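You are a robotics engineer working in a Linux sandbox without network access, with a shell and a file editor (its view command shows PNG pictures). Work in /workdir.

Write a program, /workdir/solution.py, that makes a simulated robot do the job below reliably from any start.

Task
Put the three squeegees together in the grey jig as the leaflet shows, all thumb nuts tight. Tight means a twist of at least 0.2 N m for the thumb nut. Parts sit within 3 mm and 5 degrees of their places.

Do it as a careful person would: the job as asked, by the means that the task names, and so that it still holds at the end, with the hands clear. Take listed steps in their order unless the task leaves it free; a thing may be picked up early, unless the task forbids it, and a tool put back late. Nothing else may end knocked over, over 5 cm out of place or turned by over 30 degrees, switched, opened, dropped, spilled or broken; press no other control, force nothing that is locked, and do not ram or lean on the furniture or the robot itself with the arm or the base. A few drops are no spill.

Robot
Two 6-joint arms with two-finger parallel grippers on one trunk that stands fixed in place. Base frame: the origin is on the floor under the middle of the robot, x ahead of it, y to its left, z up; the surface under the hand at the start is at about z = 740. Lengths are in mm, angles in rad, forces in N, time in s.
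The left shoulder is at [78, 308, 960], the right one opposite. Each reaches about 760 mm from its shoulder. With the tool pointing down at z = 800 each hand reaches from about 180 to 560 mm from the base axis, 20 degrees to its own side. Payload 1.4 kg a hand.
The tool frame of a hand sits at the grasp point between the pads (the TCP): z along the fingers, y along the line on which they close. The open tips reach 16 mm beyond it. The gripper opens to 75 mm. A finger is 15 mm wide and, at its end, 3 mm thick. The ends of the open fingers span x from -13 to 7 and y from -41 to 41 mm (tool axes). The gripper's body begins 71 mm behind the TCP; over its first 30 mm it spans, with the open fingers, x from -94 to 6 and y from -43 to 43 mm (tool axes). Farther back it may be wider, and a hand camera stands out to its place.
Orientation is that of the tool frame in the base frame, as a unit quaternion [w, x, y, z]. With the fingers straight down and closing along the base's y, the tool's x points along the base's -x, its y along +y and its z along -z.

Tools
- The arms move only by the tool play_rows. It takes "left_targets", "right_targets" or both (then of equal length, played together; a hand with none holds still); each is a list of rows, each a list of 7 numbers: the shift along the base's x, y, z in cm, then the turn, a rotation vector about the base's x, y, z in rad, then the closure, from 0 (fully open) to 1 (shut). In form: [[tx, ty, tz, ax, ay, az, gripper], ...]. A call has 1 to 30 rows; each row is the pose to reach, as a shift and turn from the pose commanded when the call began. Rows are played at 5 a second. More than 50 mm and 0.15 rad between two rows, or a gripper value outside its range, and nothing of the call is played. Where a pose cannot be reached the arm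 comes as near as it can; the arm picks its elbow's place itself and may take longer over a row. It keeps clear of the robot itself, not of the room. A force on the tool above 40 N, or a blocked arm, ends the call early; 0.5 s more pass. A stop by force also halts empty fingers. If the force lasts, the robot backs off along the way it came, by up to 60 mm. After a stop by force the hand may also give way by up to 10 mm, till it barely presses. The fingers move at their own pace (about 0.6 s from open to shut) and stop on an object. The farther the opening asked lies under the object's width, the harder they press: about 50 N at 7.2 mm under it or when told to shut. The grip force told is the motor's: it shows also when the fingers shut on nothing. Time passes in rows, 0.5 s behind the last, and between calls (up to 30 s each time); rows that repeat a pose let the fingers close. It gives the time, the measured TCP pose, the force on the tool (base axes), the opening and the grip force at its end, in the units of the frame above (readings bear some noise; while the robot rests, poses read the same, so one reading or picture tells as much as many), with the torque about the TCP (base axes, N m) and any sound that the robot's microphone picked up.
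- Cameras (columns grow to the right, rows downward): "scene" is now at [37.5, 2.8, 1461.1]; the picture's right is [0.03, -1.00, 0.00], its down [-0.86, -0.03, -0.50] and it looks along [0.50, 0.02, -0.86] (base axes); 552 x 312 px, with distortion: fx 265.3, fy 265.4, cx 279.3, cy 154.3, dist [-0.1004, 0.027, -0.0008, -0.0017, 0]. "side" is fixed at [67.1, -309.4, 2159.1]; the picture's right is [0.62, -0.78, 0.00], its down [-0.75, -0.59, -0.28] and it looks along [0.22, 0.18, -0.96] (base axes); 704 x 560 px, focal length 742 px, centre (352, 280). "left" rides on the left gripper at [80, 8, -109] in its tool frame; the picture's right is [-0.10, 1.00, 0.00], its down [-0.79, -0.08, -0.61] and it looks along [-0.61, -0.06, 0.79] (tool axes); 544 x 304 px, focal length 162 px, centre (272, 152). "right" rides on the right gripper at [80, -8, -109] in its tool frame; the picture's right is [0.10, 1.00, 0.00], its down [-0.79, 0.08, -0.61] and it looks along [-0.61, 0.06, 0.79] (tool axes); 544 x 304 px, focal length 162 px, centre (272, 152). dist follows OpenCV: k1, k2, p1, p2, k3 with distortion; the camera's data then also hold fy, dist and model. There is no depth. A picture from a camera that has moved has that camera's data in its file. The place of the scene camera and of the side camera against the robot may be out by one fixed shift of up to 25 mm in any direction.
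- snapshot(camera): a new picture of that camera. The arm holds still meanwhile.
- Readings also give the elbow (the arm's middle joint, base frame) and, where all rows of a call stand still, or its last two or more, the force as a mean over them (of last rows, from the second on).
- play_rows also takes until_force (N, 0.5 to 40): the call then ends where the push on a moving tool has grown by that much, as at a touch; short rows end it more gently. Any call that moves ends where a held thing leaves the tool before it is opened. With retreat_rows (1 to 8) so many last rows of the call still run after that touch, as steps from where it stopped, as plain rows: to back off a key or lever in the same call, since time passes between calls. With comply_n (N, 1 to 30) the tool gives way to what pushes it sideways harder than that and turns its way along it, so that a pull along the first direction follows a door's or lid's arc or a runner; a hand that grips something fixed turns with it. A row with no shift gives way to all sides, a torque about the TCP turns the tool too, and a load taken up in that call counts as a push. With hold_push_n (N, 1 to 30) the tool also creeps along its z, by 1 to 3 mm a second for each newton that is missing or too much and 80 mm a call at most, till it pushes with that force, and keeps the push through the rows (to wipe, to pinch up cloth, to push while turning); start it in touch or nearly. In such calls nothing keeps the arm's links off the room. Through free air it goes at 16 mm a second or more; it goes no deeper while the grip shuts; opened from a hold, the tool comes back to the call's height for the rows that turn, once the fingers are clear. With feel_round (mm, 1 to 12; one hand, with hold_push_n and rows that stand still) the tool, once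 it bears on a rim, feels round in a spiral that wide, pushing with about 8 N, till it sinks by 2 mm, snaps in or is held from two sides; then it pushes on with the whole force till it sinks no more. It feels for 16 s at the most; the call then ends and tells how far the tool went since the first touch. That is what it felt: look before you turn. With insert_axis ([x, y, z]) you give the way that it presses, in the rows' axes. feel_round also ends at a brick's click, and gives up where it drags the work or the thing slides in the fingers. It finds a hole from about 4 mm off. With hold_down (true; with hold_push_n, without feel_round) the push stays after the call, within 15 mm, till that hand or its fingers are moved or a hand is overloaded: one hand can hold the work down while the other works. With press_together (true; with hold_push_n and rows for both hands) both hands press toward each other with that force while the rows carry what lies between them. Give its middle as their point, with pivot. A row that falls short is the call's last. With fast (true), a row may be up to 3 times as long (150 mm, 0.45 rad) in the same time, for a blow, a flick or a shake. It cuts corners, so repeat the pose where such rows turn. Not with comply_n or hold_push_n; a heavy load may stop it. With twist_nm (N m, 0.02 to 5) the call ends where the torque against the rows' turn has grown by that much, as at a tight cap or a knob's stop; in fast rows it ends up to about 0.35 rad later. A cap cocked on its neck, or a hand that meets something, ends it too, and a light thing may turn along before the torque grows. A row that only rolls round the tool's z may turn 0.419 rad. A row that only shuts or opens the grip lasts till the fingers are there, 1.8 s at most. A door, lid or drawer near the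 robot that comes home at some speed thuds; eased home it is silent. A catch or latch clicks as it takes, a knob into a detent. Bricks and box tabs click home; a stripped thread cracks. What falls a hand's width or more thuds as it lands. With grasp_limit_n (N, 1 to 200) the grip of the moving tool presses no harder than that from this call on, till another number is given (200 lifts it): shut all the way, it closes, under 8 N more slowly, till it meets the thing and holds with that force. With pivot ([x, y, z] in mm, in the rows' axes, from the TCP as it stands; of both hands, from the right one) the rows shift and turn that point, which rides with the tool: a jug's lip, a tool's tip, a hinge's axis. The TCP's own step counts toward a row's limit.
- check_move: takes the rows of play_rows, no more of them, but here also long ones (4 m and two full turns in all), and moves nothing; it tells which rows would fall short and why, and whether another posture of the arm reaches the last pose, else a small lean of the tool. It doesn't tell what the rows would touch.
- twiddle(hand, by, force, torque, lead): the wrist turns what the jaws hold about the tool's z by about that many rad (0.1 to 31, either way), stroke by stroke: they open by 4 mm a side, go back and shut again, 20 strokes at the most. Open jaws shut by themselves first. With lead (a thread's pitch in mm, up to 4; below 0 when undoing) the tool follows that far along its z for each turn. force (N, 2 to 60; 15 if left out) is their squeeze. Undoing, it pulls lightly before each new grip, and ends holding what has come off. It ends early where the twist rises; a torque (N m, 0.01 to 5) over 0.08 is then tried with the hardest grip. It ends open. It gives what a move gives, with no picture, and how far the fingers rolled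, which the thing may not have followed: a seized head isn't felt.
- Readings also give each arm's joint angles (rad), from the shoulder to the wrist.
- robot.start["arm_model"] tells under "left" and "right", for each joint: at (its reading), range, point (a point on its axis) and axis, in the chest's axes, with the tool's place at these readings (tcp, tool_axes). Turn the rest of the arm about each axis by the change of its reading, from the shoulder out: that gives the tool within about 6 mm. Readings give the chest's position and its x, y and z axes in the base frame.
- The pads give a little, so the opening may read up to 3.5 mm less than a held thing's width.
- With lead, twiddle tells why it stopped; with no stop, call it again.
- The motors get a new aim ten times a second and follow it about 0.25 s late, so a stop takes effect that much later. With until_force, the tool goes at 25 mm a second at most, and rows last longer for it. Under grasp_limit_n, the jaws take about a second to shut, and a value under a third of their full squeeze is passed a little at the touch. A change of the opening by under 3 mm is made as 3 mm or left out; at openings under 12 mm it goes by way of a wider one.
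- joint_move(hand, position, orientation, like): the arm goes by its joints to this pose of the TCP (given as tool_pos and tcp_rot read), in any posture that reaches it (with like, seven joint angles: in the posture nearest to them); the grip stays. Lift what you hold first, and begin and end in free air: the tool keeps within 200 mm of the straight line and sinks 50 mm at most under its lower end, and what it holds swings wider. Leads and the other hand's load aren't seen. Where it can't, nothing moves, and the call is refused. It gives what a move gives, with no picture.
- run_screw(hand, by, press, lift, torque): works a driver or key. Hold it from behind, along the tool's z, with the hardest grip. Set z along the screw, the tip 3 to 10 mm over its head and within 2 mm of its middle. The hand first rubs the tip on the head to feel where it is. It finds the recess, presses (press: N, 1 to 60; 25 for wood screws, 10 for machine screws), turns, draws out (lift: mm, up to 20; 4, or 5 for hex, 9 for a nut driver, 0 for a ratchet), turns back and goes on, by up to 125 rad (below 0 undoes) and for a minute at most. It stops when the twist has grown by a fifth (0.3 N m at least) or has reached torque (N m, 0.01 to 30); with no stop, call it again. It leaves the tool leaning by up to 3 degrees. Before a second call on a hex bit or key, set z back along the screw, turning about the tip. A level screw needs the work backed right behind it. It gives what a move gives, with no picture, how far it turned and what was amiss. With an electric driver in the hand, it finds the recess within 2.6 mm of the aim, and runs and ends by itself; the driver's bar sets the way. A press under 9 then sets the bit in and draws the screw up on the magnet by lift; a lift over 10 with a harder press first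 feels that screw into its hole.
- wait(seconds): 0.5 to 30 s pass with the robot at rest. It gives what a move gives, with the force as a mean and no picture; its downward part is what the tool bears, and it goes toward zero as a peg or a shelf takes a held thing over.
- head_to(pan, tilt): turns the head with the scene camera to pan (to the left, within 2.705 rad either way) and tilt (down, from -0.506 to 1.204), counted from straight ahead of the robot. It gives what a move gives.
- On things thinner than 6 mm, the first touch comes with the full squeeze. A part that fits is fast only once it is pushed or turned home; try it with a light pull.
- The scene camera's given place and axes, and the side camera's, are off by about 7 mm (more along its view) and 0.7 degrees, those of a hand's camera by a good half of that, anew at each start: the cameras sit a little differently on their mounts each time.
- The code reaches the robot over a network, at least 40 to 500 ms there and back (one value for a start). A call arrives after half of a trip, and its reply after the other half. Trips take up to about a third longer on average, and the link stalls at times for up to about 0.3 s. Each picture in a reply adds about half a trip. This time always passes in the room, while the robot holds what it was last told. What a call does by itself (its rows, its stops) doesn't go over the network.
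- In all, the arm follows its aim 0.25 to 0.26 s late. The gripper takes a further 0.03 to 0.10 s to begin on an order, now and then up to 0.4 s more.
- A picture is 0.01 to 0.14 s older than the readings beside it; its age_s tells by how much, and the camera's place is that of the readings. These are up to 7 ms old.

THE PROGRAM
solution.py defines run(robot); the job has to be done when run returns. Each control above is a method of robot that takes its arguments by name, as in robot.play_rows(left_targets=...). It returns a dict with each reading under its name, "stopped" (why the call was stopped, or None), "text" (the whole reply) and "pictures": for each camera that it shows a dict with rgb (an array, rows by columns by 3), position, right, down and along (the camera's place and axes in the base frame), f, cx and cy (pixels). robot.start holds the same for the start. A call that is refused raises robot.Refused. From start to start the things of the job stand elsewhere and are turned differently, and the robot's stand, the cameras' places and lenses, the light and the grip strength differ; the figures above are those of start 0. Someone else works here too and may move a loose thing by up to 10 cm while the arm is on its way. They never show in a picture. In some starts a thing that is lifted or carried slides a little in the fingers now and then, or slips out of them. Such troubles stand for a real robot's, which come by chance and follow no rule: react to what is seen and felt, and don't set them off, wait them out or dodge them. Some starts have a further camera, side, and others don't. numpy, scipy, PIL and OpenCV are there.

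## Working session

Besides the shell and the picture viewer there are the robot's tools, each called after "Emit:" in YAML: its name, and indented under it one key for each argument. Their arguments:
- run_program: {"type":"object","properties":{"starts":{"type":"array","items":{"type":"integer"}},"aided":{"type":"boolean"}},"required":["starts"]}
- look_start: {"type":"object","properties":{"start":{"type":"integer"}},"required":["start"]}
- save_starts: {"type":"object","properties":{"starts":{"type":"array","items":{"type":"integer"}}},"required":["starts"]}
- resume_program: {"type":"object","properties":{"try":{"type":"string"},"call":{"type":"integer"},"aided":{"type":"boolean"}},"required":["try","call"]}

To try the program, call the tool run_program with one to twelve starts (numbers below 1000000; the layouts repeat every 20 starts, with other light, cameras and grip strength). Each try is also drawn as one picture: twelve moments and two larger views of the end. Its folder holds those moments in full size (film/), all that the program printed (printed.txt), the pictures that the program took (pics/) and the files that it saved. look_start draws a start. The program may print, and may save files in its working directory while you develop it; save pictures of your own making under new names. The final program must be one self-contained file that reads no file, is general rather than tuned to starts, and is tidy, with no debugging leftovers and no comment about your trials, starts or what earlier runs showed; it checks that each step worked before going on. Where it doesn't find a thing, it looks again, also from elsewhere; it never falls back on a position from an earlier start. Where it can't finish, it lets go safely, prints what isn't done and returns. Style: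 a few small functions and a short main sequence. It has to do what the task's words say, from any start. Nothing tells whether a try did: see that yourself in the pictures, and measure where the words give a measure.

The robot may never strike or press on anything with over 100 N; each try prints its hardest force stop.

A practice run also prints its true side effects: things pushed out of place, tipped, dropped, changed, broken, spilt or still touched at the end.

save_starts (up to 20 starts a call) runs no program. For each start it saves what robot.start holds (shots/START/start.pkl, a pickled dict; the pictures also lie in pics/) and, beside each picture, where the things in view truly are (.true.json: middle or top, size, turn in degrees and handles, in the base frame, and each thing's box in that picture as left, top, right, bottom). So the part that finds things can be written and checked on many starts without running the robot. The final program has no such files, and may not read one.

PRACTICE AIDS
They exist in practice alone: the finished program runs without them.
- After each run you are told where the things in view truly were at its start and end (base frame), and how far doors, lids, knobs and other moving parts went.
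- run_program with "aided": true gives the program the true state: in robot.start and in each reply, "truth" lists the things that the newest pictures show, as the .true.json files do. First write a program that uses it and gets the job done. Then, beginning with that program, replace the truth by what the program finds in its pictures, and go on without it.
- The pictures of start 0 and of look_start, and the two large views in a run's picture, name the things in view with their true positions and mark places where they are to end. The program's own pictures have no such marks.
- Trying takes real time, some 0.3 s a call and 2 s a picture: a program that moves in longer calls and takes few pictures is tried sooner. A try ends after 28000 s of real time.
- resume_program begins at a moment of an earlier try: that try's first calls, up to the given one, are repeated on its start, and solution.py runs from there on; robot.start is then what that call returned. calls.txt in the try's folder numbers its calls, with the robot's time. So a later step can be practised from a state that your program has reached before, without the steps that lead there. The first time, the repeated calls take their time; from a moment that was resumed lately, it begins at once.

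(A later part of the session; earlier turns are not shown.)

```bash
cd /workdir && ls src && wc -l src/* && cat build.sh && cat src/a_core.py
```

```text
a_core.py
b_cal.py
c_parts.py
d_bench.py
dbg.py
e_steps.py
load.py
x_collect.py
x_dev.py
x_look.py
x_res.py
  471 src/a_core.py
  115 src/b_cal.py
  128 src/c_parts.py
  138 src/d_bench.py
   27 src/dbg.py
  350 src/e_steps.py
    2 src/load.py
   21 src/x_collect.py
   46 src/x_dev.py
   24 src/x_look.py
   17 src/x_res.py
 1339 total
#!/bin/bash
# build.sh            -> the final file
# build.sh 'settings' -> the development file
cd /workdir
if [ $# -gt 0 ]; then (cat src/[a-e]_*.py src/dbg.py; echo 'RESUME=None;SKIP=();STOP=99;TRIES=4;EXTRA=0'; echo "$1"; cat src/x_dev.py) > solution.py
else cat src/[a-f]_*.py | grep -v '#D$' > solution.py; fi
python3 -m py_compile solution.py
"""Puts three squeegees together in the jig: handles, rubbers, clamp bars, thumb nuts. Lengths in mm, angles in rad."""
from copy import copy
from dataclasses import dataclass

import cv2
import numpy as np
from numpy.linalg import inv, norm
from scipy.optimize import least_squares
from scipy.spatial.transform import Rotation

DEG = np.pi / 180
UP = np.array([0, 0, 1.])
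TABLE, MAT, RAILS = 740, 749, 757           # heights in the room
TIP = 16                                    # the fingertips reach so far beyond the TCP


class Trouble(Exception):
    """A step did not work."""


# ---------------------------------------------------------------- rigid poses

def rigid(shift=(0, 0, 0), turn=(0, 0, 0)):
    shift, turn = (np.array(part, float) for part in np.broadcast_arrays(shift, turn))
    pose = np.zeros(shift.shape[:-1] + (4, 4))
    pose[..., :3, :3] = Rotation.from_rotvec(turn.reshape(-1, 3)).as_matrix().reshape(pose[..., :3, :3].shape)
    pose[..., :3, 3], pose[..., 3, 3] = shift, 1
    return pose


def at(x=0, y=0, z=0, yaw=0):
    return rigid(np.stack(np.broadcast_arrays(x, y, z), -1), np.multiply.outer(yaw, UP))


def raised(pose, height):
    return at(z=height) @ pose


def from_six(numbers):
    return rigid(numbers[..., :3], numbers[..., 3:])


def six(pose):
    """A pose as its shift and its rotation vector."""
    turn = Rotation.from_matrix(pose[..., :3, :3].reshape(-1, 3, 3)).as_rotvec()
    return np.concatenate([pose[..., :3, 3], turn.reshape(pose.shape[:-2] + (3,))], -1)


def apply(pose, points):
    shift = pose[:3, 3] if pose.ndim == 2 else pose[..., None, :3, 3]
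    return np.asarray(points) @ np.swapaxes(pose[..., :3, :3], -1, -2) + shift


def heading(vector):
    return np.arctan2(vector[..., 1], vector[..., 0])


def yaw_of(pose):
    return heading(pose[..., 0])


def tilt_of(pose):
    return np.arccos(np.clip(pose[..., 2, 2], -1, 1))


def unit(vector):
    return vector / (norm(vector, axis=-1, keepdims=True) + 1e-9)


def grid(*axes):
    return np.stack(np.meshgrid(*axes, indexing='ij'), -1).reshape(-1, len(axes))


DOWN = rigid(turn=(0, np.pi, 0))
NUDGES = np.vstack([np.zeros(6), np.eye(6) * 1e-4])


# ---------------------------------------------------------------- shapes

class Shape:
    """Points on a thing's edges, and its convex solids. An edge point is a place, a direction and the normals of
    the two faces that meet there; faint ones only show where they are part of the outline."""

    def __init__(self):
        self.edges, self.faint, self.solids = np.zeros((0, 4, 3)), np.zeros(0, bool), []

    def mark(self, rows, faint=False):
        self.edges = np.concatenate([self.edges, np.reshape(rows, (-1, 4, 3))])
        self.faint = np.concatenate([self.faint, np.broadcast_to(faint, len(rows))])
        return self

    def line(self, a, b, face1, face2, gap=2.5, faint=False):
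        a, b = np.array(a, float), np.array(b, float)
        places = np.linspace(a, b, min(int(norm(b - a) / gap), 24) + 2)[1:-1]
        return self.mark([[place, unit(b - a), face1, face2] for place in places], faint)

    def prism(self, profile, x0, x1, gap=2.5, faint=False):
        """A counter-clockwise (y, z) profile drawn out along x."""
        profile = np.array(profile, float)
        ahead = np.roll(profile, -1, 0)
        normals = unit(np.cross(np.c_[np.zeros(len(profile)), ahead - profile], [1, 0, 0]))
        for k, (a, b) in enumerate(zip(profile, ahead)):
            self.line([x0, *a], [x1, *a], normals[k - 1], normals[k], gap, faint)
            self.line([x0, *a], [x0, *b], normals[k], [-1, 0, 0], gap, faint)
            self.line([x1, *a], [x1, *b], normals[k], [1, 0, 0], gap, faint)
        sides = np.c_[normals, -(normals[:, 1:] * profile).sum(1)]
        self.solids.append(np.r_[sides, [[-1, 0, 0, x0], [1, 0, 0, -x1]]])
        return self

    def slab(self, half_x, half_y, height, gap=2.5):
        return self.prism([(-half_y, 0), (half_y, 0), (half_y, height), (-half_y, height)], -half_x, half_x, gap)

    def hole(self, centre, radius):
        return self.mark([[centre + radius * out, np.cross(UP, out), UP, -out] for out in spokes(16)])

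    def lathe(self, profile, count):
        """A convex (radius, z) profile, from below, turned about z."""
        profile = np.array([(0, profile[0][1]), *profile, (0, profile[-1][1])], float)
        slopes, planes = unit(np.diff(profile, axis=0)), []
        for out in spokes(count):
            side, axes = np.cross(UP, out), np.array([out, UP])
            corners, faces = profile @ axes, slopes[:, ::-1] * [1, -1] @ axes
            planes += [[*face, -face @ corner] for face, corner in zip(faces, corners)]
            self.mark([[corner, side, *pair] for corner, *pair in zip(corners[1:], faces, faces[1:])], True)
            for a, b, face in zip(corners[1:], corners[2:-1], faces[1:]):
                self.line(a, b, face - side * np.pi / count, face + side * np.pi / count, 1.8, True)
        self.solids.append(np.array(planes))
        return self

    def add(self, other, pose=np.eye(4)):
        self.solids = self.solids + [planes @ inv(pose) for planes in other.solids]
        moved = other.edges @ pose[:3, :3].T
        moved[:, 0] += pose[:3, 3]
        return self.mark(moved, other.faint)

    def points(self, pose):
        return apply(pose, self.edges[:, 0])

    def hides(self, eye, points):
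        hidden = np.zeros(len(points), bool)
        for planes in self.solids:
            start, slope = planes @ [*eye, 1] + .15, (points - eye) @ planes[:, :3].T + 1e-9
            cut = -start / slope
            hidden |= np.where(slope < 0, cut, 0).max(1) < np.where(slope > 0, cut, 1).min(1)
        return hidden


def spokes(count):
    return at(yaw=np.arange(count) * 2 * np.pi / count)[:, :3, 0]


# In the frames of the jig and its parts, x runs along the squeegees, y to their backs and z up from the underside.
LENGTHS, SLOT_Y, STUD_X, STUD_Y, STUD_TOP = (100, 150, 200), (-90, 5, 100), (30, 50, 70), -15, 34
PLATE, SLOT_HALF = 16, 28.5


def jig_shape():
    jig = Shape().slab(129.2, 149.35, PLATE, 5)
    top = jig.edges[:, 0, 2] == PLATE
    jig.edges, jig.faint = jig.edges[top], jig.faint[top]
    wall = Shape().prism([(0, 0), (8, 0), (8, 8), (2, 8), (0, 6.3)], -28, 0, 2.6, True)
    for length, y in zip(LENGTHS, SLOT_Y):
        for quarter in range(4):
            along, across = (length / 2 + .5, SLOT_HALF)[::1 - 2 * (quarter % 2)]
            for end in (along + 8, 20 - along):
                jig.add(wall, at(0, y, PLATE, quarter * np.pi / 2) @ at(end, across))
    return jig


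def handle_shape(size):
    half, ridge = LENGTHS[size] / 2, [(28, 0), (28, 15), (23, 20), (-2, 20)]
    handle = Shape().prism([(-28, 0), *ridge, (-2, 8), (-28, 8)], -half, half)
    handle.solids = Shape().slab(half, 28, 8).prism([(-2, 0), *ridge], -half, half).solids
    stud = Shape().lathe([(3, 8), (3, STUD_TOP - .6), (2.4, STUD_TOP)], 16)
    return handle.add(stud, at(-STUD_X[size], STUD_Y)).add(stud, at(STUD_X[size], STUD_Y))


def strip_shape(size, width, thickness, hole_y):
    strip = Shape().slab(LENGTHS[size] / 2, width / 2, thickness)
    for x in (-STUD_X[size], STUD_X[size]):
        strip.hole(np.array([x, hole_y, thickness]), 3.3)
    return strip


def nut_shape():
    """A little smaller than it is, as its colour shows it."""
    return Shape().lathe([(7.4, .5), (7.4, 6.5)], 24).lathe([(12, 6.5), (12, 14.7), (11, 15.7)], 40).hole(UP * 16, 2.3)


FINGER_BACK = [(5.74, 3, 14), (5.95, 4.52, 5), (5.24, 7.2, -8), (6.55, 11.18, -22), (6.13, 17.69, -36)]
FINGER_PAD = [(-5.24, 0, 15), (-18.3, 0, 0), (-30.96, 0, -20)]


def finger_shape(opening):
    fingers = Shape()
    for side in (-1, 1):
        for chain in (FINGER_BACK, FINGER_PAD, [(5, 0, 16.8), (5, 3, 16.8)], [(4.5, 0, 15.35), (-5.5, 0, 15.35)]):
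            points = (np.array(chain) + [0, opening / 2, 0]) * [1, side, 1]
                fingers.line(a, b, [1, 0, -1], [-1, 0, 1], 2)
    return fingers


# ---------------------------------------------------------------- pictures

def sample(image, spots):
    if not spots.size:
        return np.zeros(spots.shape[:-1] + image.shape[2:])
    return cv2.remap(image, spots.astype(np.float32), None, cv2.INTER_LINEAR)


class View:
    """A picture with its camera's pose in the room, and the colour in which that camera shows the jig's grey."""

    def __init__(self, picture, pose=None, grey=None):
        self.data, self.rgb, self.grey = picture, picture['rgb'].astype(np.float32), grey
        self.light = cv2.GaussianBlur((self.rgb / 255) ** 2.2, (0, 0), .6)
        self.free = np.ones(self.rgb.shape[:2], np.float32)
        axes = np.transpose([picture['right'], picture['down'], picture['along']])
        self.pose = rigid(picture['position'], Rotation.from_matrix(axes).as_rotvec()) if pose is None else pose

    def pixels(self, points):
        """Where points of the room lie in the picture."""
        data, local = self.data, (points - self.pose[:3, 3]) @ self.pose[:3, :3]
        x, y = (local[..., k] / np.maximum(local[..., 2], 1) for k in (0, 1))
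        if 'dist' in data:
            k1, k2, p1, p2, k3 = data['dist']
            r = np.minimum(x * x + y * y, 3)
            gain = 1 + k1 * r + k2 * r ** 2 + k3 * r ** 3
            x, y = x * gain + 2 * p1 * x * y + p2 * (r + 2 * x * x), y * gain + p1 * (r + 2 * y * y) + 2 * p2 * x * y
        return np.stack([data['f'] * x + data['cx'] - .5, data.get('fy', data['f']) * y + data['cy'] - .5], -1)

    def cover(self, points):
        """Leave out the part of the picture that these points span."""
        hull = cv2.convexHull(np.round(self.pixels(points)).astype(np.int32))
        cv2.fillConvexPoly(self.free, hull, 0)
        cv2.polylines(self.free, [hull], True, 0, 5)

    def outline(self, shape, pose):
        """The shape's edge points that show at this pose, with their pixels and their normals in the picture."""
        points, along, face1, face2 = shape.edges.transpose(1, 0, 2)
        eye, spots = apply(inv(pose), self.pose[:3, 3]), self.pixels(apply(pose, points))
        front1, front2 = (((eye - points) * face).sum(1) > 0 for face in (face1, face2))
        clear = sample(self.free, spots[None])[0] > .99
        shown = np.flatnonzero(np.where(shape.faint, front1 ^ front2, front1 | front2) & clear)
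        shown = shown[~shape.hides(eye, points[shown])]
        tangent = unit(self.pixels(apply(pose, points[shown] + .1 * along[shown])) - spots[shown])
        return points[shown], spots[shown], tangent[:, ::-1] * [1, -1]

    def edges_near(self, spots, normals, reach):
        """The strongest edge within reach of each spot, along its normal: its pixel and a weight."""
        steps = np.arange(-reach - 1, reach + 1.01, .5)
        line = spots[:, None] + normals[:, None] * steps[:, None]
        colour = sum(sample(self.light, line + k * normals[:, None, ::-1] * [1, -1]) for k in (-1, 0, 1)) / 3
        slope = norm(colour[:, 2:] - colour[:, :-2], axis=2)
        contrast = 116 * slope[:, 1:-1] / (colour[:, 2:-2].mean(2) + .01) ** .55
        before, here, after, steps = slope[:, :-2], slope[:, 1:-1], slope[:, 2:], steps[2:-2]
        score = np.where((here >= before) & (here > after), contrast, 0) * np.exp(-.5 * (steps / reach) ** 2)
        best = np.arange(len(spots)), score.argmax(1)
        fine = np.clip((before - after)[best] / np.minimum((before - 2 * here + after)[best], -1e-6) / 4, -.5, .5)
        weight = np.clip((contrast[best] - 4) / 20, 0, 1) * (score[best] > 0)
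        return spots + normals * (steps[best[1]] + fine)[:, None], weight


@dataclass
class Fit:
    pose: np.ndarray
    information: np.ndarray
    points: np.ndarray                      # the shape's edge points that show, and whether the picture has an edge there
    met: np.ndarray

    @property
    def share(self):
        return self.met.sum() / max(len(self.met), 1)


def fit(view, shape, guess, spread, reach):
    """Lay the shape on the picture's edges, from a guess that may be off by the spread and by reach pixels."""
    change, prior = np.zeros(6), np.diag(np.array(spread, float) ** -2)
    for reach in np.geomspace(reach, 1.5, 6):
        points, spots, normals = view.outline(shape, guess @ from_six(change))
        if len(points) < 12:
            return Fit(guess, prior, points, np.zeros(len(points), bool))
        edges, weight = view.edges_near(spots, normals, reach)
        for _ in range(3):
            miss = ((view.pixels(apply(guess @ from_six(change + NUDGES), points)) - edges) * normals).sum(-1)
            slope, trust = (miss[1:] - miss[0]) * 1e4, 4 * weight / (1 + (4 * miss[0] / reach) ** 2)
            information = (slope * trust) @ slope.T + prior
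            change -= np.linalg.solve(information, (slope * trust) @ miss[0] + prior @ change)
    return Fit(guess @ from_six(change), information, points, (abs(miss[0]) < .7) & (weight > .2))


def best_fit(view, shape, guesses, spread, reach):
    return max((fit(view, shape, guess, spread, reach) for guess in guesses), key=lambda found: found.share)


def likeliest(view, shape, poses, count):
    """Of many similar poses, a few distinct ones at which the shape lies best on the picture's edges."""
    points, _, normals = view.outline(shape, poses[len(poses) // 2])
    some = slice(None, None, len(points) // 120 + 1)
    soft, spots = cv2.GaussianBlur(np.log(view.rgb + 12), (0, 0), 1.3), view.pixels(apply(poses, points[some]))
    slopes = [sample(cv2.Sobel(soft, -1, 1 - k, k) * view.free[..., None], spots) for k in (0, 1)]
    scores = np.minimum(abs(slopes[0] * normals[some, :1] + slopes[1] * normals[some, 1:]).max(2), .7).sum(1)
    for _ in range(count):
        best = scores.argmax()
        yield poses[best]
        scores[norm(spots - spots[best], axis=2).sum(1) < 4 * spots.shape[1]] = 0


NEARBY = rigid(grid(np.arange(-21, 22, 3), np.arange(-21, 22, 3), (-7, 0, 7)))


def locate(view, shape, guess, spread, shifts=NEARBY, enough=.6):
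    """The shape's fit at the guess or, if the picture doesn't bear that out well enough, at one of the shifts."""
    found = fit(view, shape, guess, spread, 5)
    if found.share < enough:
        found = best_fit(view, shape, [found.pose, *likeliest(view, shape, guess @ shifts, 3)], spread, 4)
    return found


# ---------------------------------------------------------------- arms

# An arm's errors: of its base (6), its joints (6) and its camera (6), and the shift that stretching adds (3).
ERROR_SPREAD = np.r_[25, 25, 6, .015, .015, .01, .015, .015, .02, [.06] * 3, 2.3, 2.3, 4.7, [.006] * 3, 10, 10, 3]

# The corners of a gripper and its camera, and the front, half width and top of the beam that bears the arms.
HAND = np.r_[grid((6, -94), (-69, 69), (-101, -140)), grid([110], (-25, 25), (-85, -125))]
BEAM = (165, 410, 905)


def stretch(angles):
    """0 while the elbow is well bent, growing to about 1 as it straightens and the readings stray."""
    return np.maximum(0, .96 - angles[..., 2]) / .4


class Arm:
    """One arm. Its poses are true ones: the readings are corrected by the errors that its camera has shown."""

    def __init__(self, robot, side):
        self.robot, self.side, self.reply, self.closure = robot, side, robot.start, 0.
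        model, chest = robot.start['arm_model'][side], np.array(robot.start['chest position'])
        self.used = [k for k, (low, high) in enumerate(model['range']) if low < high]
        self.zero, self.range, points, axes = (
            np.array(model[key])[self.used] for key in ('at', 'range', 'point', 'axis'))
        self.points, self.axes = points + chest, unit(axes)
        self.range[2, 0] = .4                                   # keep the elbow bent
        self.rest = rigid(model['tcp'] + chest, Rotation.from_matrix(np.transpose(model['tool_axes'])).as_rotvec())
        self.mount = inv(self.rest) @ View(robot.start['pictures'][side]).pose
        self.errors, self.grey, self.aim = np.zeros(len(ERROR_SPREAD)), None, self.angles()

    @property
    def base(self):
        return self.points[0, :2] + self.errors[:2]

    def read(self, name):
        return np.array(self.reply[f'{self.side}_{name}'], float)

    def chain(self, angles):
        """The tool's pose as the motors reckon it."""
        turns = rigid(turn=self.axes * (angles - self.zero)[..., None])
        turns[..., :3, 3] = self.points - (turns[..., :3, :3] @ self.points[..., None])[..., 0]
        pose = self.rest
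        for k in range(5, -1, -1):
            pose = turns[..., k, :, :] @ pose
        return pose

    def angles(self):
        """The joint angles, refined by the finer reading of the tool's place."""
        angles = self.read('joint angles')[self.used]
        places = self.chain(angles + NUDGES)[:, :3, 3]
        return angles + np.linalg.pinv((places[1:] - places[0]).T * 1e4) @ (self.read('tool_pos') - places[0])

    def tool(self, angles=None, errors=None):
        angles, errors = self.angles() if angles is None else angles, self.errors if errors is None else errors
        shoulder = rigid(self.points[1])
        pose = shoulder @ from_six(errors[:6]) @ inv(shoulder) @ self.chain(angles + errors[6:12])
        pose[..., :3, 3] += stretch(angles)[..., None] * errors[18:]
        return pose

    def lens(self, errors=None):
        """The camera's pose in the tool's frame."""
        return self.mount @ from_six((self.errors if errors is None else errors)[12:18])

    def solve(self, goals):
        """Joint angles that bring the tool to the goals, and whether each is reached clear of the robot's body."""
        outward = heading((goals @ [-44, 0, -240, 1])[..., :2] - self.base)
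        roll = (yaw_of(goals) - outward) % (2 * np.pi) - np.pi
        sense = self.axes[0, 2]
        angles = np.stack(np.broadcast_arrays(sense * outward, .6, 1.4, 1., 1.57, -sense * roll), -1)
        for _ in range(12):
            miss = six(inv(goals)[..., None, :, :] @ self.tool(angles[..., None, :] + NUDGES)) * np.repeat([1, 200], 3)
            slope, miss = (miss[..., 1:, :] - miss[..., :1, :]) * 1e4, miss[..., 0, :]
            change = np.linalg.solve(slope @ np.swapaxes(slope, -1, -2) + np.eye(6), slope @ miss[..., None])[..., 0]
            change /= np.maximum(1, abs(change).max(-1, keepdims=True) / .5)
            angles = np.clip(angles - change, self.range[:, 0] + .03, self.range[:, 1] - .03)
        in_beam = (abs(apply(self.chain(angles), HAND)) < BEAM).all(-1).any(-1)
        return angles, (norm(miss, axis=-1) < .05) & ~in_beam

    def reaches(self, goals):
        return self.solve(goals)[1]

    def effort(self, tools):
        """How awkward these poses of the tool are: infinite if near the end of the arm's reach."""
        angles, reached = self.solve(np.array([tools, at(*(10 * unit(tools[:, :2, 3] - self.base)).T, 50) @ tools]))
        awkward = stretch(angles[0]) ** 2 + (tilt_of(tools @ DOWN) / .6) ** 2 + (angles[0, :, 5] / 2.3) ** 4
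        return np.where(reached.all(0), awkward, np.inf)

    def within_reach(self, goal):
        """The goal, moved towards the arm's base or away from it as far as it takes."""
        goals = rigid(np.outer(sorted(range(-80, 240, 8), key=abs), [*unit(self.base - goal[:2, 3]), 0])) @ goal
        return goals[self.reaches(goals).argmax()]

    def go(self, *goals, opening=None, pace=35, rest=0, follow=.2, **limits):
        """Move through the goals, evenly in the joints, by up to pace mm a row. Tells whether a limit stopped it."""
        if opening is not None:
            self.closure = float(np.clip(1 - opening / 75, 0, 1))
        path = [self.aim]
        for angles, reached in zip(*self.solve(np.array(goals))) if goals else ():
            if not reached:
                raise Trouble(f"a place is out of the {self.side} arm's reach")
            trial = self.chain(np.linspace(path[-1], angles, 9))
            moves = six(inv(trial[:-1]) @ trial[1:]) * 8
            rows = max(norm(moves[:, :3], axis=1).max() / pace, norm(moves[:, 3:], axis=1).max() / .14)
            path += list(np.linspace(path[-1], angles, int(rows) + 2)[1:])
        poses = self.chain(np.array(path + path[-1:] * (rest if goals else max(rest, 1))))
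        for first in range(0, len(poses) - 1, 20):
            start, ahead = poses[first], poses[first + 1:first + 21]
            shifts, turns = ahead[:, :3, 3] - start[:3, 3], six(ahead @ inv(start))[:, 3:]
            rows = np.c_[shifts / 10, turns, np.full(len(ahead), self.closure)]
            self.reply = self.robot.play_rows(**{f'{self.side}_targets': rows.tolist()}, **limits)
            if self.reply['stopped']:
                break
        # The aim is lost at a stop; otherwise the readings only keep it from drifting.
        self.aim = path[-1] + (self.angles() - path[-1]) * (1 if self.reply['stopped'] else follow)
        if self.reply['stopped'] and not limits:
            raise Trouble(self.reply['stopped'])
        return bool(self.reply['stopped'])

    def settle(self, goal):
        """Go to the goal, and make up for what the joints' friction leaves missing."""
        for _ in range(3):
            self.go(goal, follow=.5)
            if norm((self.tool() - goal)[:3, 3]) < 1.3:
                break
        log('   settled', _ + 1, (self.tool() - goal)[:3, 3]) #D

    def travel(self, goal, height=832, **how):
        """Up, across at a safe height and down to the goal. What the fingers hold stays level."""
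        way = self.tool(np.linspace(self.angles(), self.solve(goal)[0], 7))
        way[:, 2, 3] = np.maximum(way[:, 2, 3], height)
        upright = at(*way[:, :3, 3].T, heading(way[:, :3, 1])) @ at(yaw=-np.pi / 2) @ DOWN
        leans = six(inv(upright) @ way)
        way = np.array([self.within_reach(pose) for pose in upright @ from_six(np.linspace(leans[0], leans[-1], 7))])
        self.go(*way[self.reaches(way)], goal, **how)

    def park(self):
        aside = at(260, 1.6 * self.base[1], 960, .7 * np.sign(self.base[1])) @ DOWN
        if norm(self.tool() - aside) > 50:
            self.travel(aside)

    def look(self):
        """A picture from the hand's camera, with the gripper itself left out."""
        tool, half = self.tool(), self.read('grip_width') / 2
        view = View(self.robot.snapshot(camera=self.side)['pictures'][self.side], tool @ self.lens(), self.grey)
        tip = np.array(FINGER_BACK[:3] + FINGER_PAD + [(6, 0, 17), (6, 3, 17)])
        root = np.array(FINGER_BACK[2:] + FINGER_PAD[2:] + [(6, 0, -8), (6, 27, -54), (6, 24, -71), (-60, 0, -71)])
        for side in (-1, 1):
            for points in (tip, root):
                view.cover(apply(tool, (points + [0, half, 0]) * [1, side, 1]))
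        view.cover(apply(tool, grid((6, -94), (-48, 48), (-60, -100))))
        return view
```

```bash
cd /workdir && cat src/b_cal.py src/c_parts.py src/d_bench.py
```

```text
# ---------------------------------------------------------------- finding things

CELL = 2                                    # mm in a map of the table
JIG = jig_shape()
LOOSE = (30, 30, 30, .2, .2, .2)            # spreads of a pose: in any way, or for a thing that lies flat
FLAT = (20, 20, 3, .01, .01, .3)


def table_map(view, image, middle, span):
    """The image as from above, on a level through the middle: the places and their values."""
    xs, ys = (np.arange(-half, half + 1, CELL) for half in span)
    places = grid(xs, ys, [0]).reshape(len(xs), len(ys), 3) + middle
    return places, sample(image, view.pixels(places))


def match(places, values, pattern, yaws, count=1):
    """The poses at which a map's values suit a pattern best, each with its score. The pattern lists weights, each
    with the (x, y, half x, half y) boxes over whose mean it counts."""
    size = int(max(np.hypot(abs(x) + dx, abs(y) + dy) for _, boxes in pattern for x, y, dx, dy in boxes) / CELL) + 1
    steps = np.arange(-size, size + 1) * CELL
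    points, stencil = grid(steps, steps)[:, None], np.zeros((len(steps), len(steps)))
    for weight, boxes in pattern:
        boxes = np.array(boxes)
        inside = np.clip((boxes[:, 2:] - abs(points - boxes[:, :2])) / CELL + .5, 0, 1).prod(2).max(1)
        stencil += weight * inside.reshape(stencil.shape) / inside.sum()
    turns = (cv2.getRotationMatrix2D((size, size), yaw / DEG, 1) for yaw in yaws)
    scores = np.array([cv2.filter2D(values, -1, cv2.warpAffine(stencil, turn, stencil.shape)) for turn in turns])
    turn, score = scores.argmax(0), scores.max(0)
    for _ in range(count):
        cell = np.unravel_index(score.argmax(), score.shape)
        yield at(*places[cell], yaws[turn[cell]]), score[cell]
        score[norm(places - places[cell], axis=2) < 22] = -np.inf


def spot_jig(view, shape):
    """The jig's rough pose, from the pattern of its dark brackets."""
    places, grey = table_map(view, np.log(view.rgb.mean(2) + 10), (450, 0, TABLE + PLATE + 4), (330, 400))
    dark = np.minimum(cv2.morphologyEx(grey, cv2.MORPH_BLACKHAT, np.ones((11, 11))), .5)
    corners = [(u, v, length / 2, y) for length, y in zip(LENGTHS, SLOT_Y) for u in (-1, 1) for v in (-1, 1)]
    walls = [(u * (half - 5), y + v * 32.5, 14, 4) for u, v, half, y in corners]
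    walls += [(u * (half + 4.5), y + v * 22.5, 4, 14) for u, v, half, y in corners]
    pose, _ = next(match(places, dark, [(1, walls), (-1, [(0, 0, 125, 145)])], np.arange(0, 360, 3) * DEG))
    return fit(view, shape, pose @ at(z=-PLATE - 4), (20, 20, .01, .001, .001, .1), 2.5)


def plate_colour(view, jig):
    spots = view.pixels(apply(jig, grid(np.arange(-120, 121, 10), np.arange(-140, 141, 10), [PLATE])))[None]
    return np.median(sample(view.rgb, spots)[sample(view.free, spots) > .99], 0)


# ---------------------------------------------------------------- calibration

# Places to see the jig from: the arm's turn past it (degrees), reach, height, lean and its turn inwards (degrees).
CALIBRATION = ((0, 300, 950, 0, 0), (-20, 330, 880, 0, 0), (18, 330, 880, 0, 0), (5, 280, 840, 15, 0),
               (20, 400, 850, 15, -90), (15, 480, 850, 10, 0), (8, 420, 830, 0, 0), (0, 510, 840, 25, 0),
               (-12, 400, 830, 20, 90), (-15, 510, 840, 0, 0), (-28, 560, 850, 20, 0), (-40, 460, 880, 0, 0),
               (-32, 400, 870, 15, 90), (-35, 300, 860, 10, 90), (-5, 360, 830, 10, 180))


def leaning(place, yaw, lean, towards):
    """A pose of the tool: fingers down and turned by yaw, with their tips leaning towards a heading."""
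    return rigid(place, lean * np.array([np.sin(towards), -np.cos(towards), 0])) @ at(yaw=yaw) @ DOWN


def jig_guesses(view, jig):
    """Poses at which the jig would lie on the picture's edges if the camera were turned some other way."""
    turns = grid(np.linspace(-13, 13, 35), np.linspace(-13, 13, 35), np.linspace(-6, 6, 9)) * DEG
    return likeliest(view, JIG, view.pose @ rigid(turn=turns) @ inv(view.pose) @ jig, 4)


def whitening(found, scatter):
    """What a miss of the found pose is multiplied by to count in standard deviations."""
    return np.linalg.cholesky(inv(inv(found.information) + np.diag(np.square(scatter)))).T


def calibrate(arm, jig):
    """Learn the arm's errors from views of the jig and of its own fingers. Tells whether all of them agree."""
    inward, sightings, pictures, fingers = -np.sign(arm.base[1]) * DEG, [], [], []
    arm.errors = np.zeros(len(ERROR_SPREAD))

    def misses(errors):
        angles, seen, scale = map(np.array, zip(*sightings))
        of_jig = scale @ six(inv(arm.tool(angles, errors) @ arm.lens(errors) @ seen) @ jig)[..., None]
        of_fingers = [scale @ six(inv(arm.lens(errors) @ seen)) for seen, scale in fingers]
        return np.concatenate([errors / ERROR_SPREAD, of_jig.ravel(), *of_fingers])

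    def adjust():
        result = least_squares(misses, arm.errors, x_scale=ERROR_SPREAD, loss='soft_l1', f_scale=2)
        arm.errors = result.x
        return np.sqrt(np.mean(result.fun ** 2))

    for number, (turn, reach, height, lean, towards) in enumerate(CALIBRATION):
        outward = heading(jig[:2, 3] - arm.base) + inward * turn
        place = at(*arm.base, height, outward) @ at(reach)
        roll = np.clip(heading(apply(inv(place), jig[:3, 3])), -1.7, 1.7)
        arm.go(arm.within_reach(leaning(place[:3, 3], outward + roll, lean * DEG, outward + inward * towards)), opening=75)
        view = arm.look()
        pictures.append(view.rgb)
        found = best_fit(view, JIG, jig_guesses(view, jig) if len(sightings) < 4 else [jig], LOOSE, 8)
        if found.share > .7:
            arm.grey = arm.grey if sightings else plate_colour(view, found.pose)
            scatter = [.8 + 3 * stretch(arm.angles())] * 3 + [.0025] * 3
            sightings.append((arm.angles(), inv(view.pose) @ found.pose, whitening(found, scatter)))
            if adjust() > 4:
                return False
        elif number - len(sightings) > 2:
            return False
    own = View({**view.data, 'rgb': np.mean(pictures, 0)}, arm.mount)
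    found = best_fit(own, finger_shape(arm.read('grip_width')), rigid(grid((-3, 3), (-3, 3), (-5, 5))),
                     (3, 3, 4, .004, .004, .004), 6)
    fingers.append((inv(arm.mount) @ found.pose, whitening(found, [.2, .2, .3] + [.003] * 3)))
    log('cal', arm.side, len(sightings), round(adjust(), 2), round(found.share, 2), arm.errors[:3], arm.errors[3:12] / DEG, arm.errors[12:15], arm.errors[18:]) #D
    return adjust() < 2.5


# ---------------------------------------------------------------- the parts

SIZES = ('short', 'medium', 'long')
LEANS = np.arange(-35, 36, 5) * DEG
ALL_ROUND = np.arange(0, 360, 20) * DEG


def grips(place, depth, yaws=(0, np.pi), leans=LEANS):
    """Poses of the tool with its fingertips so far past a place, leaning about the line on which they close."""
    yaw, lean = grid(yaws, leans).T
    return at(*place, yaw) @ DOWN @ rigid(turn=np.outer(lean, [0, -1, 0])) @ at(2, 0, depth - TIP)


class Part:
    """A part of one of the squeegees. Of each kind, colour and tolerance hold log(red / green), log(blue / green) and
    log(green) against the jig's grey; width lies between the fingers; twins are the yaws at which it looks the same;
    it rests at rim above its seat if it misses the way in, and is let go at release above it."""

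    slack, hold_spread = 4, (3, .5, 1.5, .01, .04, .008)
    slides = from_six(grid(np.arange(-24, 25, 1.5), [0], (-6, -3, 0, 3), [0], np.arange(-12, 13, 2) * DEG, [0]))

    def __init__(self, slot, name, shape, size, seat):
        self.slot, self.name, self.shape, self.size = slot, f'{SIZES[slot]} {name}', shape, np.array(size)
        self.seat = at(0, SLOT_Y[slot], PLATE) @ at(*seat)

    def guesses(self, view, rough):
        """Poses near the rough one, either way round, that suit the picture's edges."""
        nearby = at(*grid(np.arange(-24, 25, 3), np.arange(-24, 25, 2), (-8, 0, 8), np.arange(-6, 7, 2) * DEG).T)
        return [pose for yaw in (0, np.pi) for pose in likeliest(view, self.shape, rough @ at(yaw=yaw) @ nearby, 3)]

    def filtered(self, view):
        return view

    def fit_held(self, view, guess):
        return locate(view, self.shape, guess, self.hold_spread, self.slides, .8)

    def is_shown(self, found):
        """Whether both ends were met, which tells it from a longer or shorter part."""
        ends = (found.met[side * found.points[:, 0] > self.size[0] / 2 - 25] for side in (-1, 1))
        return found.share > .5 and all(met.sum() > .48 * len(met) for met in ends)


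class Handle(Part):
    colour, tolerance, spread = (.25, -.39, -.3), (.08, .09, .7), (20, 20, 8, .06, .08, .3)
    width, grips, twins, rim, release = 30, grips((0, 13, 16.5), 6.5), np.zeros(1), 8, 0

    def __init__(self, slot):
        super().__init__(slot, 'handle', handle_shape(slot), (LENGTHS[slot], 56, 20), (0, 0, 0))


class Rubber(Part):
    tolerance, spread = (.13, .2, .5), (20, 20, 8, .02, .04, .3)
    width, grips, twins, rim, release = 42, grips((0, 0, 3), 4), np.zeros(1), 26, 13.5

    def __init__(self, slot):
        super().__init__(slot, 'rubber', strip_shape(slot, 42, 7, 9), (LENGTHS[slot], 42, 7), (0, STUD_Y - 9, 8))
        self.colour = ((-.42, .4, -.3), (-.6, -.43, 0), (.45, -.85, -.1))[slot]


class Bar(Part):
    colour, tolerance, spread = (0, 0, .25), (.1, .1, .17), Rubber.spread
    width, grips, twins, rim, release = 22, Rubber.grips, np.array([0, np.pi]), 19, 6.5

    def __init__(self, slot):
        super().__init__(slot, 'bar', strip_shape(slot, 22, 5, 0), (LENGTHS[slot], 22, 5), (0, STUD_Y, 15))


class Nut(Part):
    colour, tolerance, spread = (.24, -.9, -.4), (.13, .2, .75), (8, 8, 8, .2, .2, .01)
    width, grips, twins, rim, release = 26, grips((0, 0, 11), 7, [0]), ALL_ROUND, 14, 4
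    slack, hold_spread = 9, (3, .5, .01, .001, .001, .001)

    def __init__(self, slot, side):
        name = f"squeegee's {'left' if side < 0 else 'right'} nut"
        super().__init__(slot, name, nut_shape(), (24, 24, 16), (side * STUD_X[slot], STUD_Y, 20))

    def guesses(self, view, rough):
        """Where its colour shows: upright, upside down, toppled or on its rim."""
        rough = next((pose for pose, _ in spot(view, self, rough[:3, 3], (30, 30), 1)), rough)
        yaw, tilt = np.r_[[(0, 0), (0, np.pi)], grid(np.arange(0, 360, 30), (50, 90)) * DEG].T
        return rough @ at(z=10, yaw=yaw) @ rigid(turn=np.outer(tilt, [0, 1, 0])) @ at(z=-10)

    def filtered(self, view):
        """Its glints would pass for edges, so it is found by the outline of its colour."""
        plain, yellow = copy(view), np.minimum(likeness(view, self.colour, (*self.tolerance[:2], 2)) / .35, 1)
        plain.light = np.dstack([.2 + .3 * cv2.GaussianBlur(yellow, (0, 0), .6)] * 2)
        plain.rgb = 255 * plain.light
        return plain

    def fit_held(self, view, guess):
        """In the shade of the fingers its hole is what shows best."""
        plain = self.filtered(view)
        rough = best_fit(plain, self.shape, guess @ at(np.arange(-8, 9, 4)), self.hold_spread, 4)
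        return best_fit(plain, Shape().hole(UP * 16, 2.6), [rough.pose, guess], self.hold_spread, 2.5)


PARTS = [kind(slot) for kind in (Handle, Rubber, Bar) for slot in range(3)]
PARTS += [Nut(slot, side) for slot in range(3) for side in (-1, 1)]


def likeness(view, colour, tolerance):
    """For each pixel, from 0 to 1, how like the colour it is."""
    red, green, blue = cv2.split(np.log((cv2.GaussianBlur(view.rgb, (0, 0), .6) + 8) / (view.grey + 8)))
    miss = (np.dstack([red - green, np.maximum(blue - green, -.9), np.minimum(green, .25)]) - colour) / tolerance
    return np.exp(-.5 * np.square(miss).sum(2)).astype(np.float32)


def spot(view, part, middle, span, count):
    """The likeliest rough poses of the part within span of the middle, each with a score of up to 1."""
    x, y, z = part.size / 2
    places, values = table_map(view, likeness(view, part.colour, part.tolerance) * view.free, middle + UP * z, span)
    values = cv2.morphologyEx(np.minimum(1.4 * values, 1), cv2.MORPH_CLOSE, np.ones((5, 5)))
    pattern = [(.5, [(0, 0, x, y)]), (.5, [(end * (x - 7), 0, 5, y) for end in (-1, 1)]),
               (-.5, [(end * (x + 8), 0, 6, y) for end in (-1, 1)]),
               (-.5, [(0, side * (y + 7), x, 5) for side in (-1, 1)])]
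    matches = match(places, values, pattern, np.arange(0, 180 if x > y else 1, 3) * DEG, count)
    return [(pose @ at(z=-z), score) for pose, score in matches if score > .25]


def free_places(view, part, yaw):
    """Poses on the handles' mat at which the part would have room."""
    mat, nuts = likeness(view, (-.05, -.09, -.38), (.04, .06, .35)), likeness(view, Nut.colour, Nut.tolerance)
    places, values = table_map(view, np.float32(mat > .2) - 8 * (nuts > .3), (390, 330, MAT), (150, 200))
    pattern = [(1, [(0, 0, part.size[0] / 2 + 10, part.size[1] / 2 + 10)])]
    poses, scores = map(np.array, zip(*match(places, values.astype(np.float32), pattern, [yaw], 8)))
    return poses[scores > scores[0] - .04]


# ---------------------------------------------------------------- the bench

# Points of the gripper that come near things when it leans: on its fingers, its body and its camera.
GRIPPER = np.r_[grid((6, -42), (-38, 38), [-36]), grid((6, -44, -94), (-43, 0, 43), [-71]),
                grid((60, 115), (-25, 25), [-85])]


@dataclass
class Plan:
    arm: Arm
    source: np.ndarray                      # the part's pose where it lies
    grip: np.ndarray                        # the tool's pose on the part
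    goal: np.ndarray                        # the part's pose where it is to go
    effort: float


class Bench:
    """The robot, the jig and the parts that are in it so far."""

    def __init__(self, robot):
        self.robot, self.arms = robot, [Arm(robot, 'left'), Arm(robot, 'right')]
        self.jig, self.home, self.grey, self.fitted = None, None, None, []

    def work(self, *more):
        """The shape of the jig with the parts in it."""
        shape = Shape().add(JIG)
        for part in {*self.fitted, *more}:
            shape.add(part.shape, part.seat)
        return shape

    def use(self, arm):
        """The arm, with the other one out of its way."""
        self.arms[arm is self.arms[0]].park()
        return arm

    def overview(self, pan=0):
        """A picture from the head, with the arms out of the way."""
        for arm in self.arms:
            arm.park()
        self.robot.head_to(pan=pan, tilt=1)
        return View(self.robot.snapshot(camera='scene')['pictures']['scene'], grey=self.grey)

    def find_jig(self):
        for pan in (0, .3, -.3):
            view = self.overview(pan)
            found = spot_jig(view, self.work())
            log('jig', fmt(found.pose), round(found.share, 2)) #D
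            if found.share > .3:
                self.jig, self.grey = found.pose, plate_colour(view, found.pose) if self.grey is None else self.grey
                return self.jig
        raise Trouble('the jig is not to be seen')

    def nearer_arm(self, pose):
        return min(self.arms, key=lambda arm: norm(pose[:2, 3] - arm.base))

    def view_from_above(self, arm, pose, height):
        """A picture from the hand, with the fingers so high over a thing."""
        offset = pose[:2, 3] - arm.base
        lean = np.clip(norm(offset) / 1000 - .15, 0, .5)
        tool = leaning(pose[:3, 3] + UP * (height + TIP), heading(offset), lean, heading(offset))
        arm.travel(arm.within_reach(tool), opening=75)
        return arm.look()

    def searches(self):
        """Pictures of the table: from the head, then from the hands."""
        for pan in (0, .55, -.55):
            yield self.overview(pan)
        for arm in self.arms:
            for x, y in ((300, .3), (450, .8), (450, 1.4), (280, 1.3)):
                yield self.view_from_above(arm, at(x, y * arm.base[1], MAT), 170)
            arm.park()

    def hide_fitted(self, view, part):
        """The picture without those parts of this kind that are in the jig already."""
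        for other in self.fitted:
            if type(other) is type(part):
                view.cover(other.shape.points(self.jig @ other.seat))
        return view

    def examine(self, part, rough):
        """The part's pose from close by, or None if it isn't there."""
        arm = self.nearer_arm(rough)
        view = self.hide_fitted(self.view_from_above(arm, rough, part.size[2] + 18 + part.size[0] / 5), part)
        found = best_fit(part.filtered(view), part.shape, part.guesses(view, rough), part.spread, 5)
        found = fit(part.filtered(view), part.shape, found.pose, part.spread, 3)
        shot('examine', view, part, found, rough) #D
        if part.is_shown(found):
            return found.pose
        arm.park()

    def find(self, part):
        for view in self.searches():
            for rough, score in spot(self.hide_fitted(view, part), part, np.array([450, 0, MAT]), (310, 620), 3):
                log('  spotted', fmt(rough), round(float(score), 2)) #D
                pose = self.examine(part, rough)
                if pose is not None:
                    return pose
        raise Trouble(f'the {part.name} is not to be found')

    def see_seat(self, view, part, *more):
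        """The part's seat as this picture shows it: by the jig, and then by the squeegee, which has play in it."""
        work, stack = self.work(*more), Shape()
        for other in {*self.fitted, *more}:
            if other.slot == part.slot:
                stack.add(other.shape, inv(part.seat) @ other.seat)
        found = locate(view, work, self.jig, (10, 10, 6, .02, .02, .04))
        shot('jig', view, work, found, self.jig) #D
        if found.share < .4:
            raise Trouble('the jig is not where it was')
        self.jig, stack.solids = found.pose, Shape().add(work, inv(part.seat)).solids
        found = fit(view, stack, self.jig @ part.seat, (.6, .6, .2, .001, .001, .006), 2)
        shot('seat', view, stack, found, self.jig @ part.seat) #D
        return found.pose

    def effort(self, arm, tools):
        """How awkward these poses of the tool are: infinite if the gripper comes too near other things."""
        points = apply(inv(self.jig) @ tools, GRIPPER)
        over_work = np.zeros(points.shape[:-1], bool)
        for part in self.fitted:
            over_work |= (abs(points[..., :2] - part.seat[:2, 3]) < part.size[:2] / 2 + 12).all(-1)
        clear = (points[..., 2] > np.where(over_work, PLATE + 42, 28)).all(-1)
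        efforts = np.full(clear.shape, np.inf)
        if clear.any():
            efforts[clear] = arm.effort(tools[clear])
        return efforts

    def plan(self, sources, options, goals):
        """The easiest way to take a thing from one of its equal poses, with one of the grips, to one of the goals."""
        plans = []
        for arm in self.arms:
            here = self.effort(arm, sources[:, None] @ options)
            usable = np.isfinite(here).any(0)
            there = self.effort(arm, goals[:, None] @ options[usable])
            for grip, start, end in zip(options[usable], here.T[usable], there.T):
                plans.append(Plan(arm, sources[start.argmin()], grip, goals[end.argmin()], start.min() + end.min()))
        return min((plan for plan in plans if plan.effort < np.inf), key=lambda plan: plan.effort, default=None)
```

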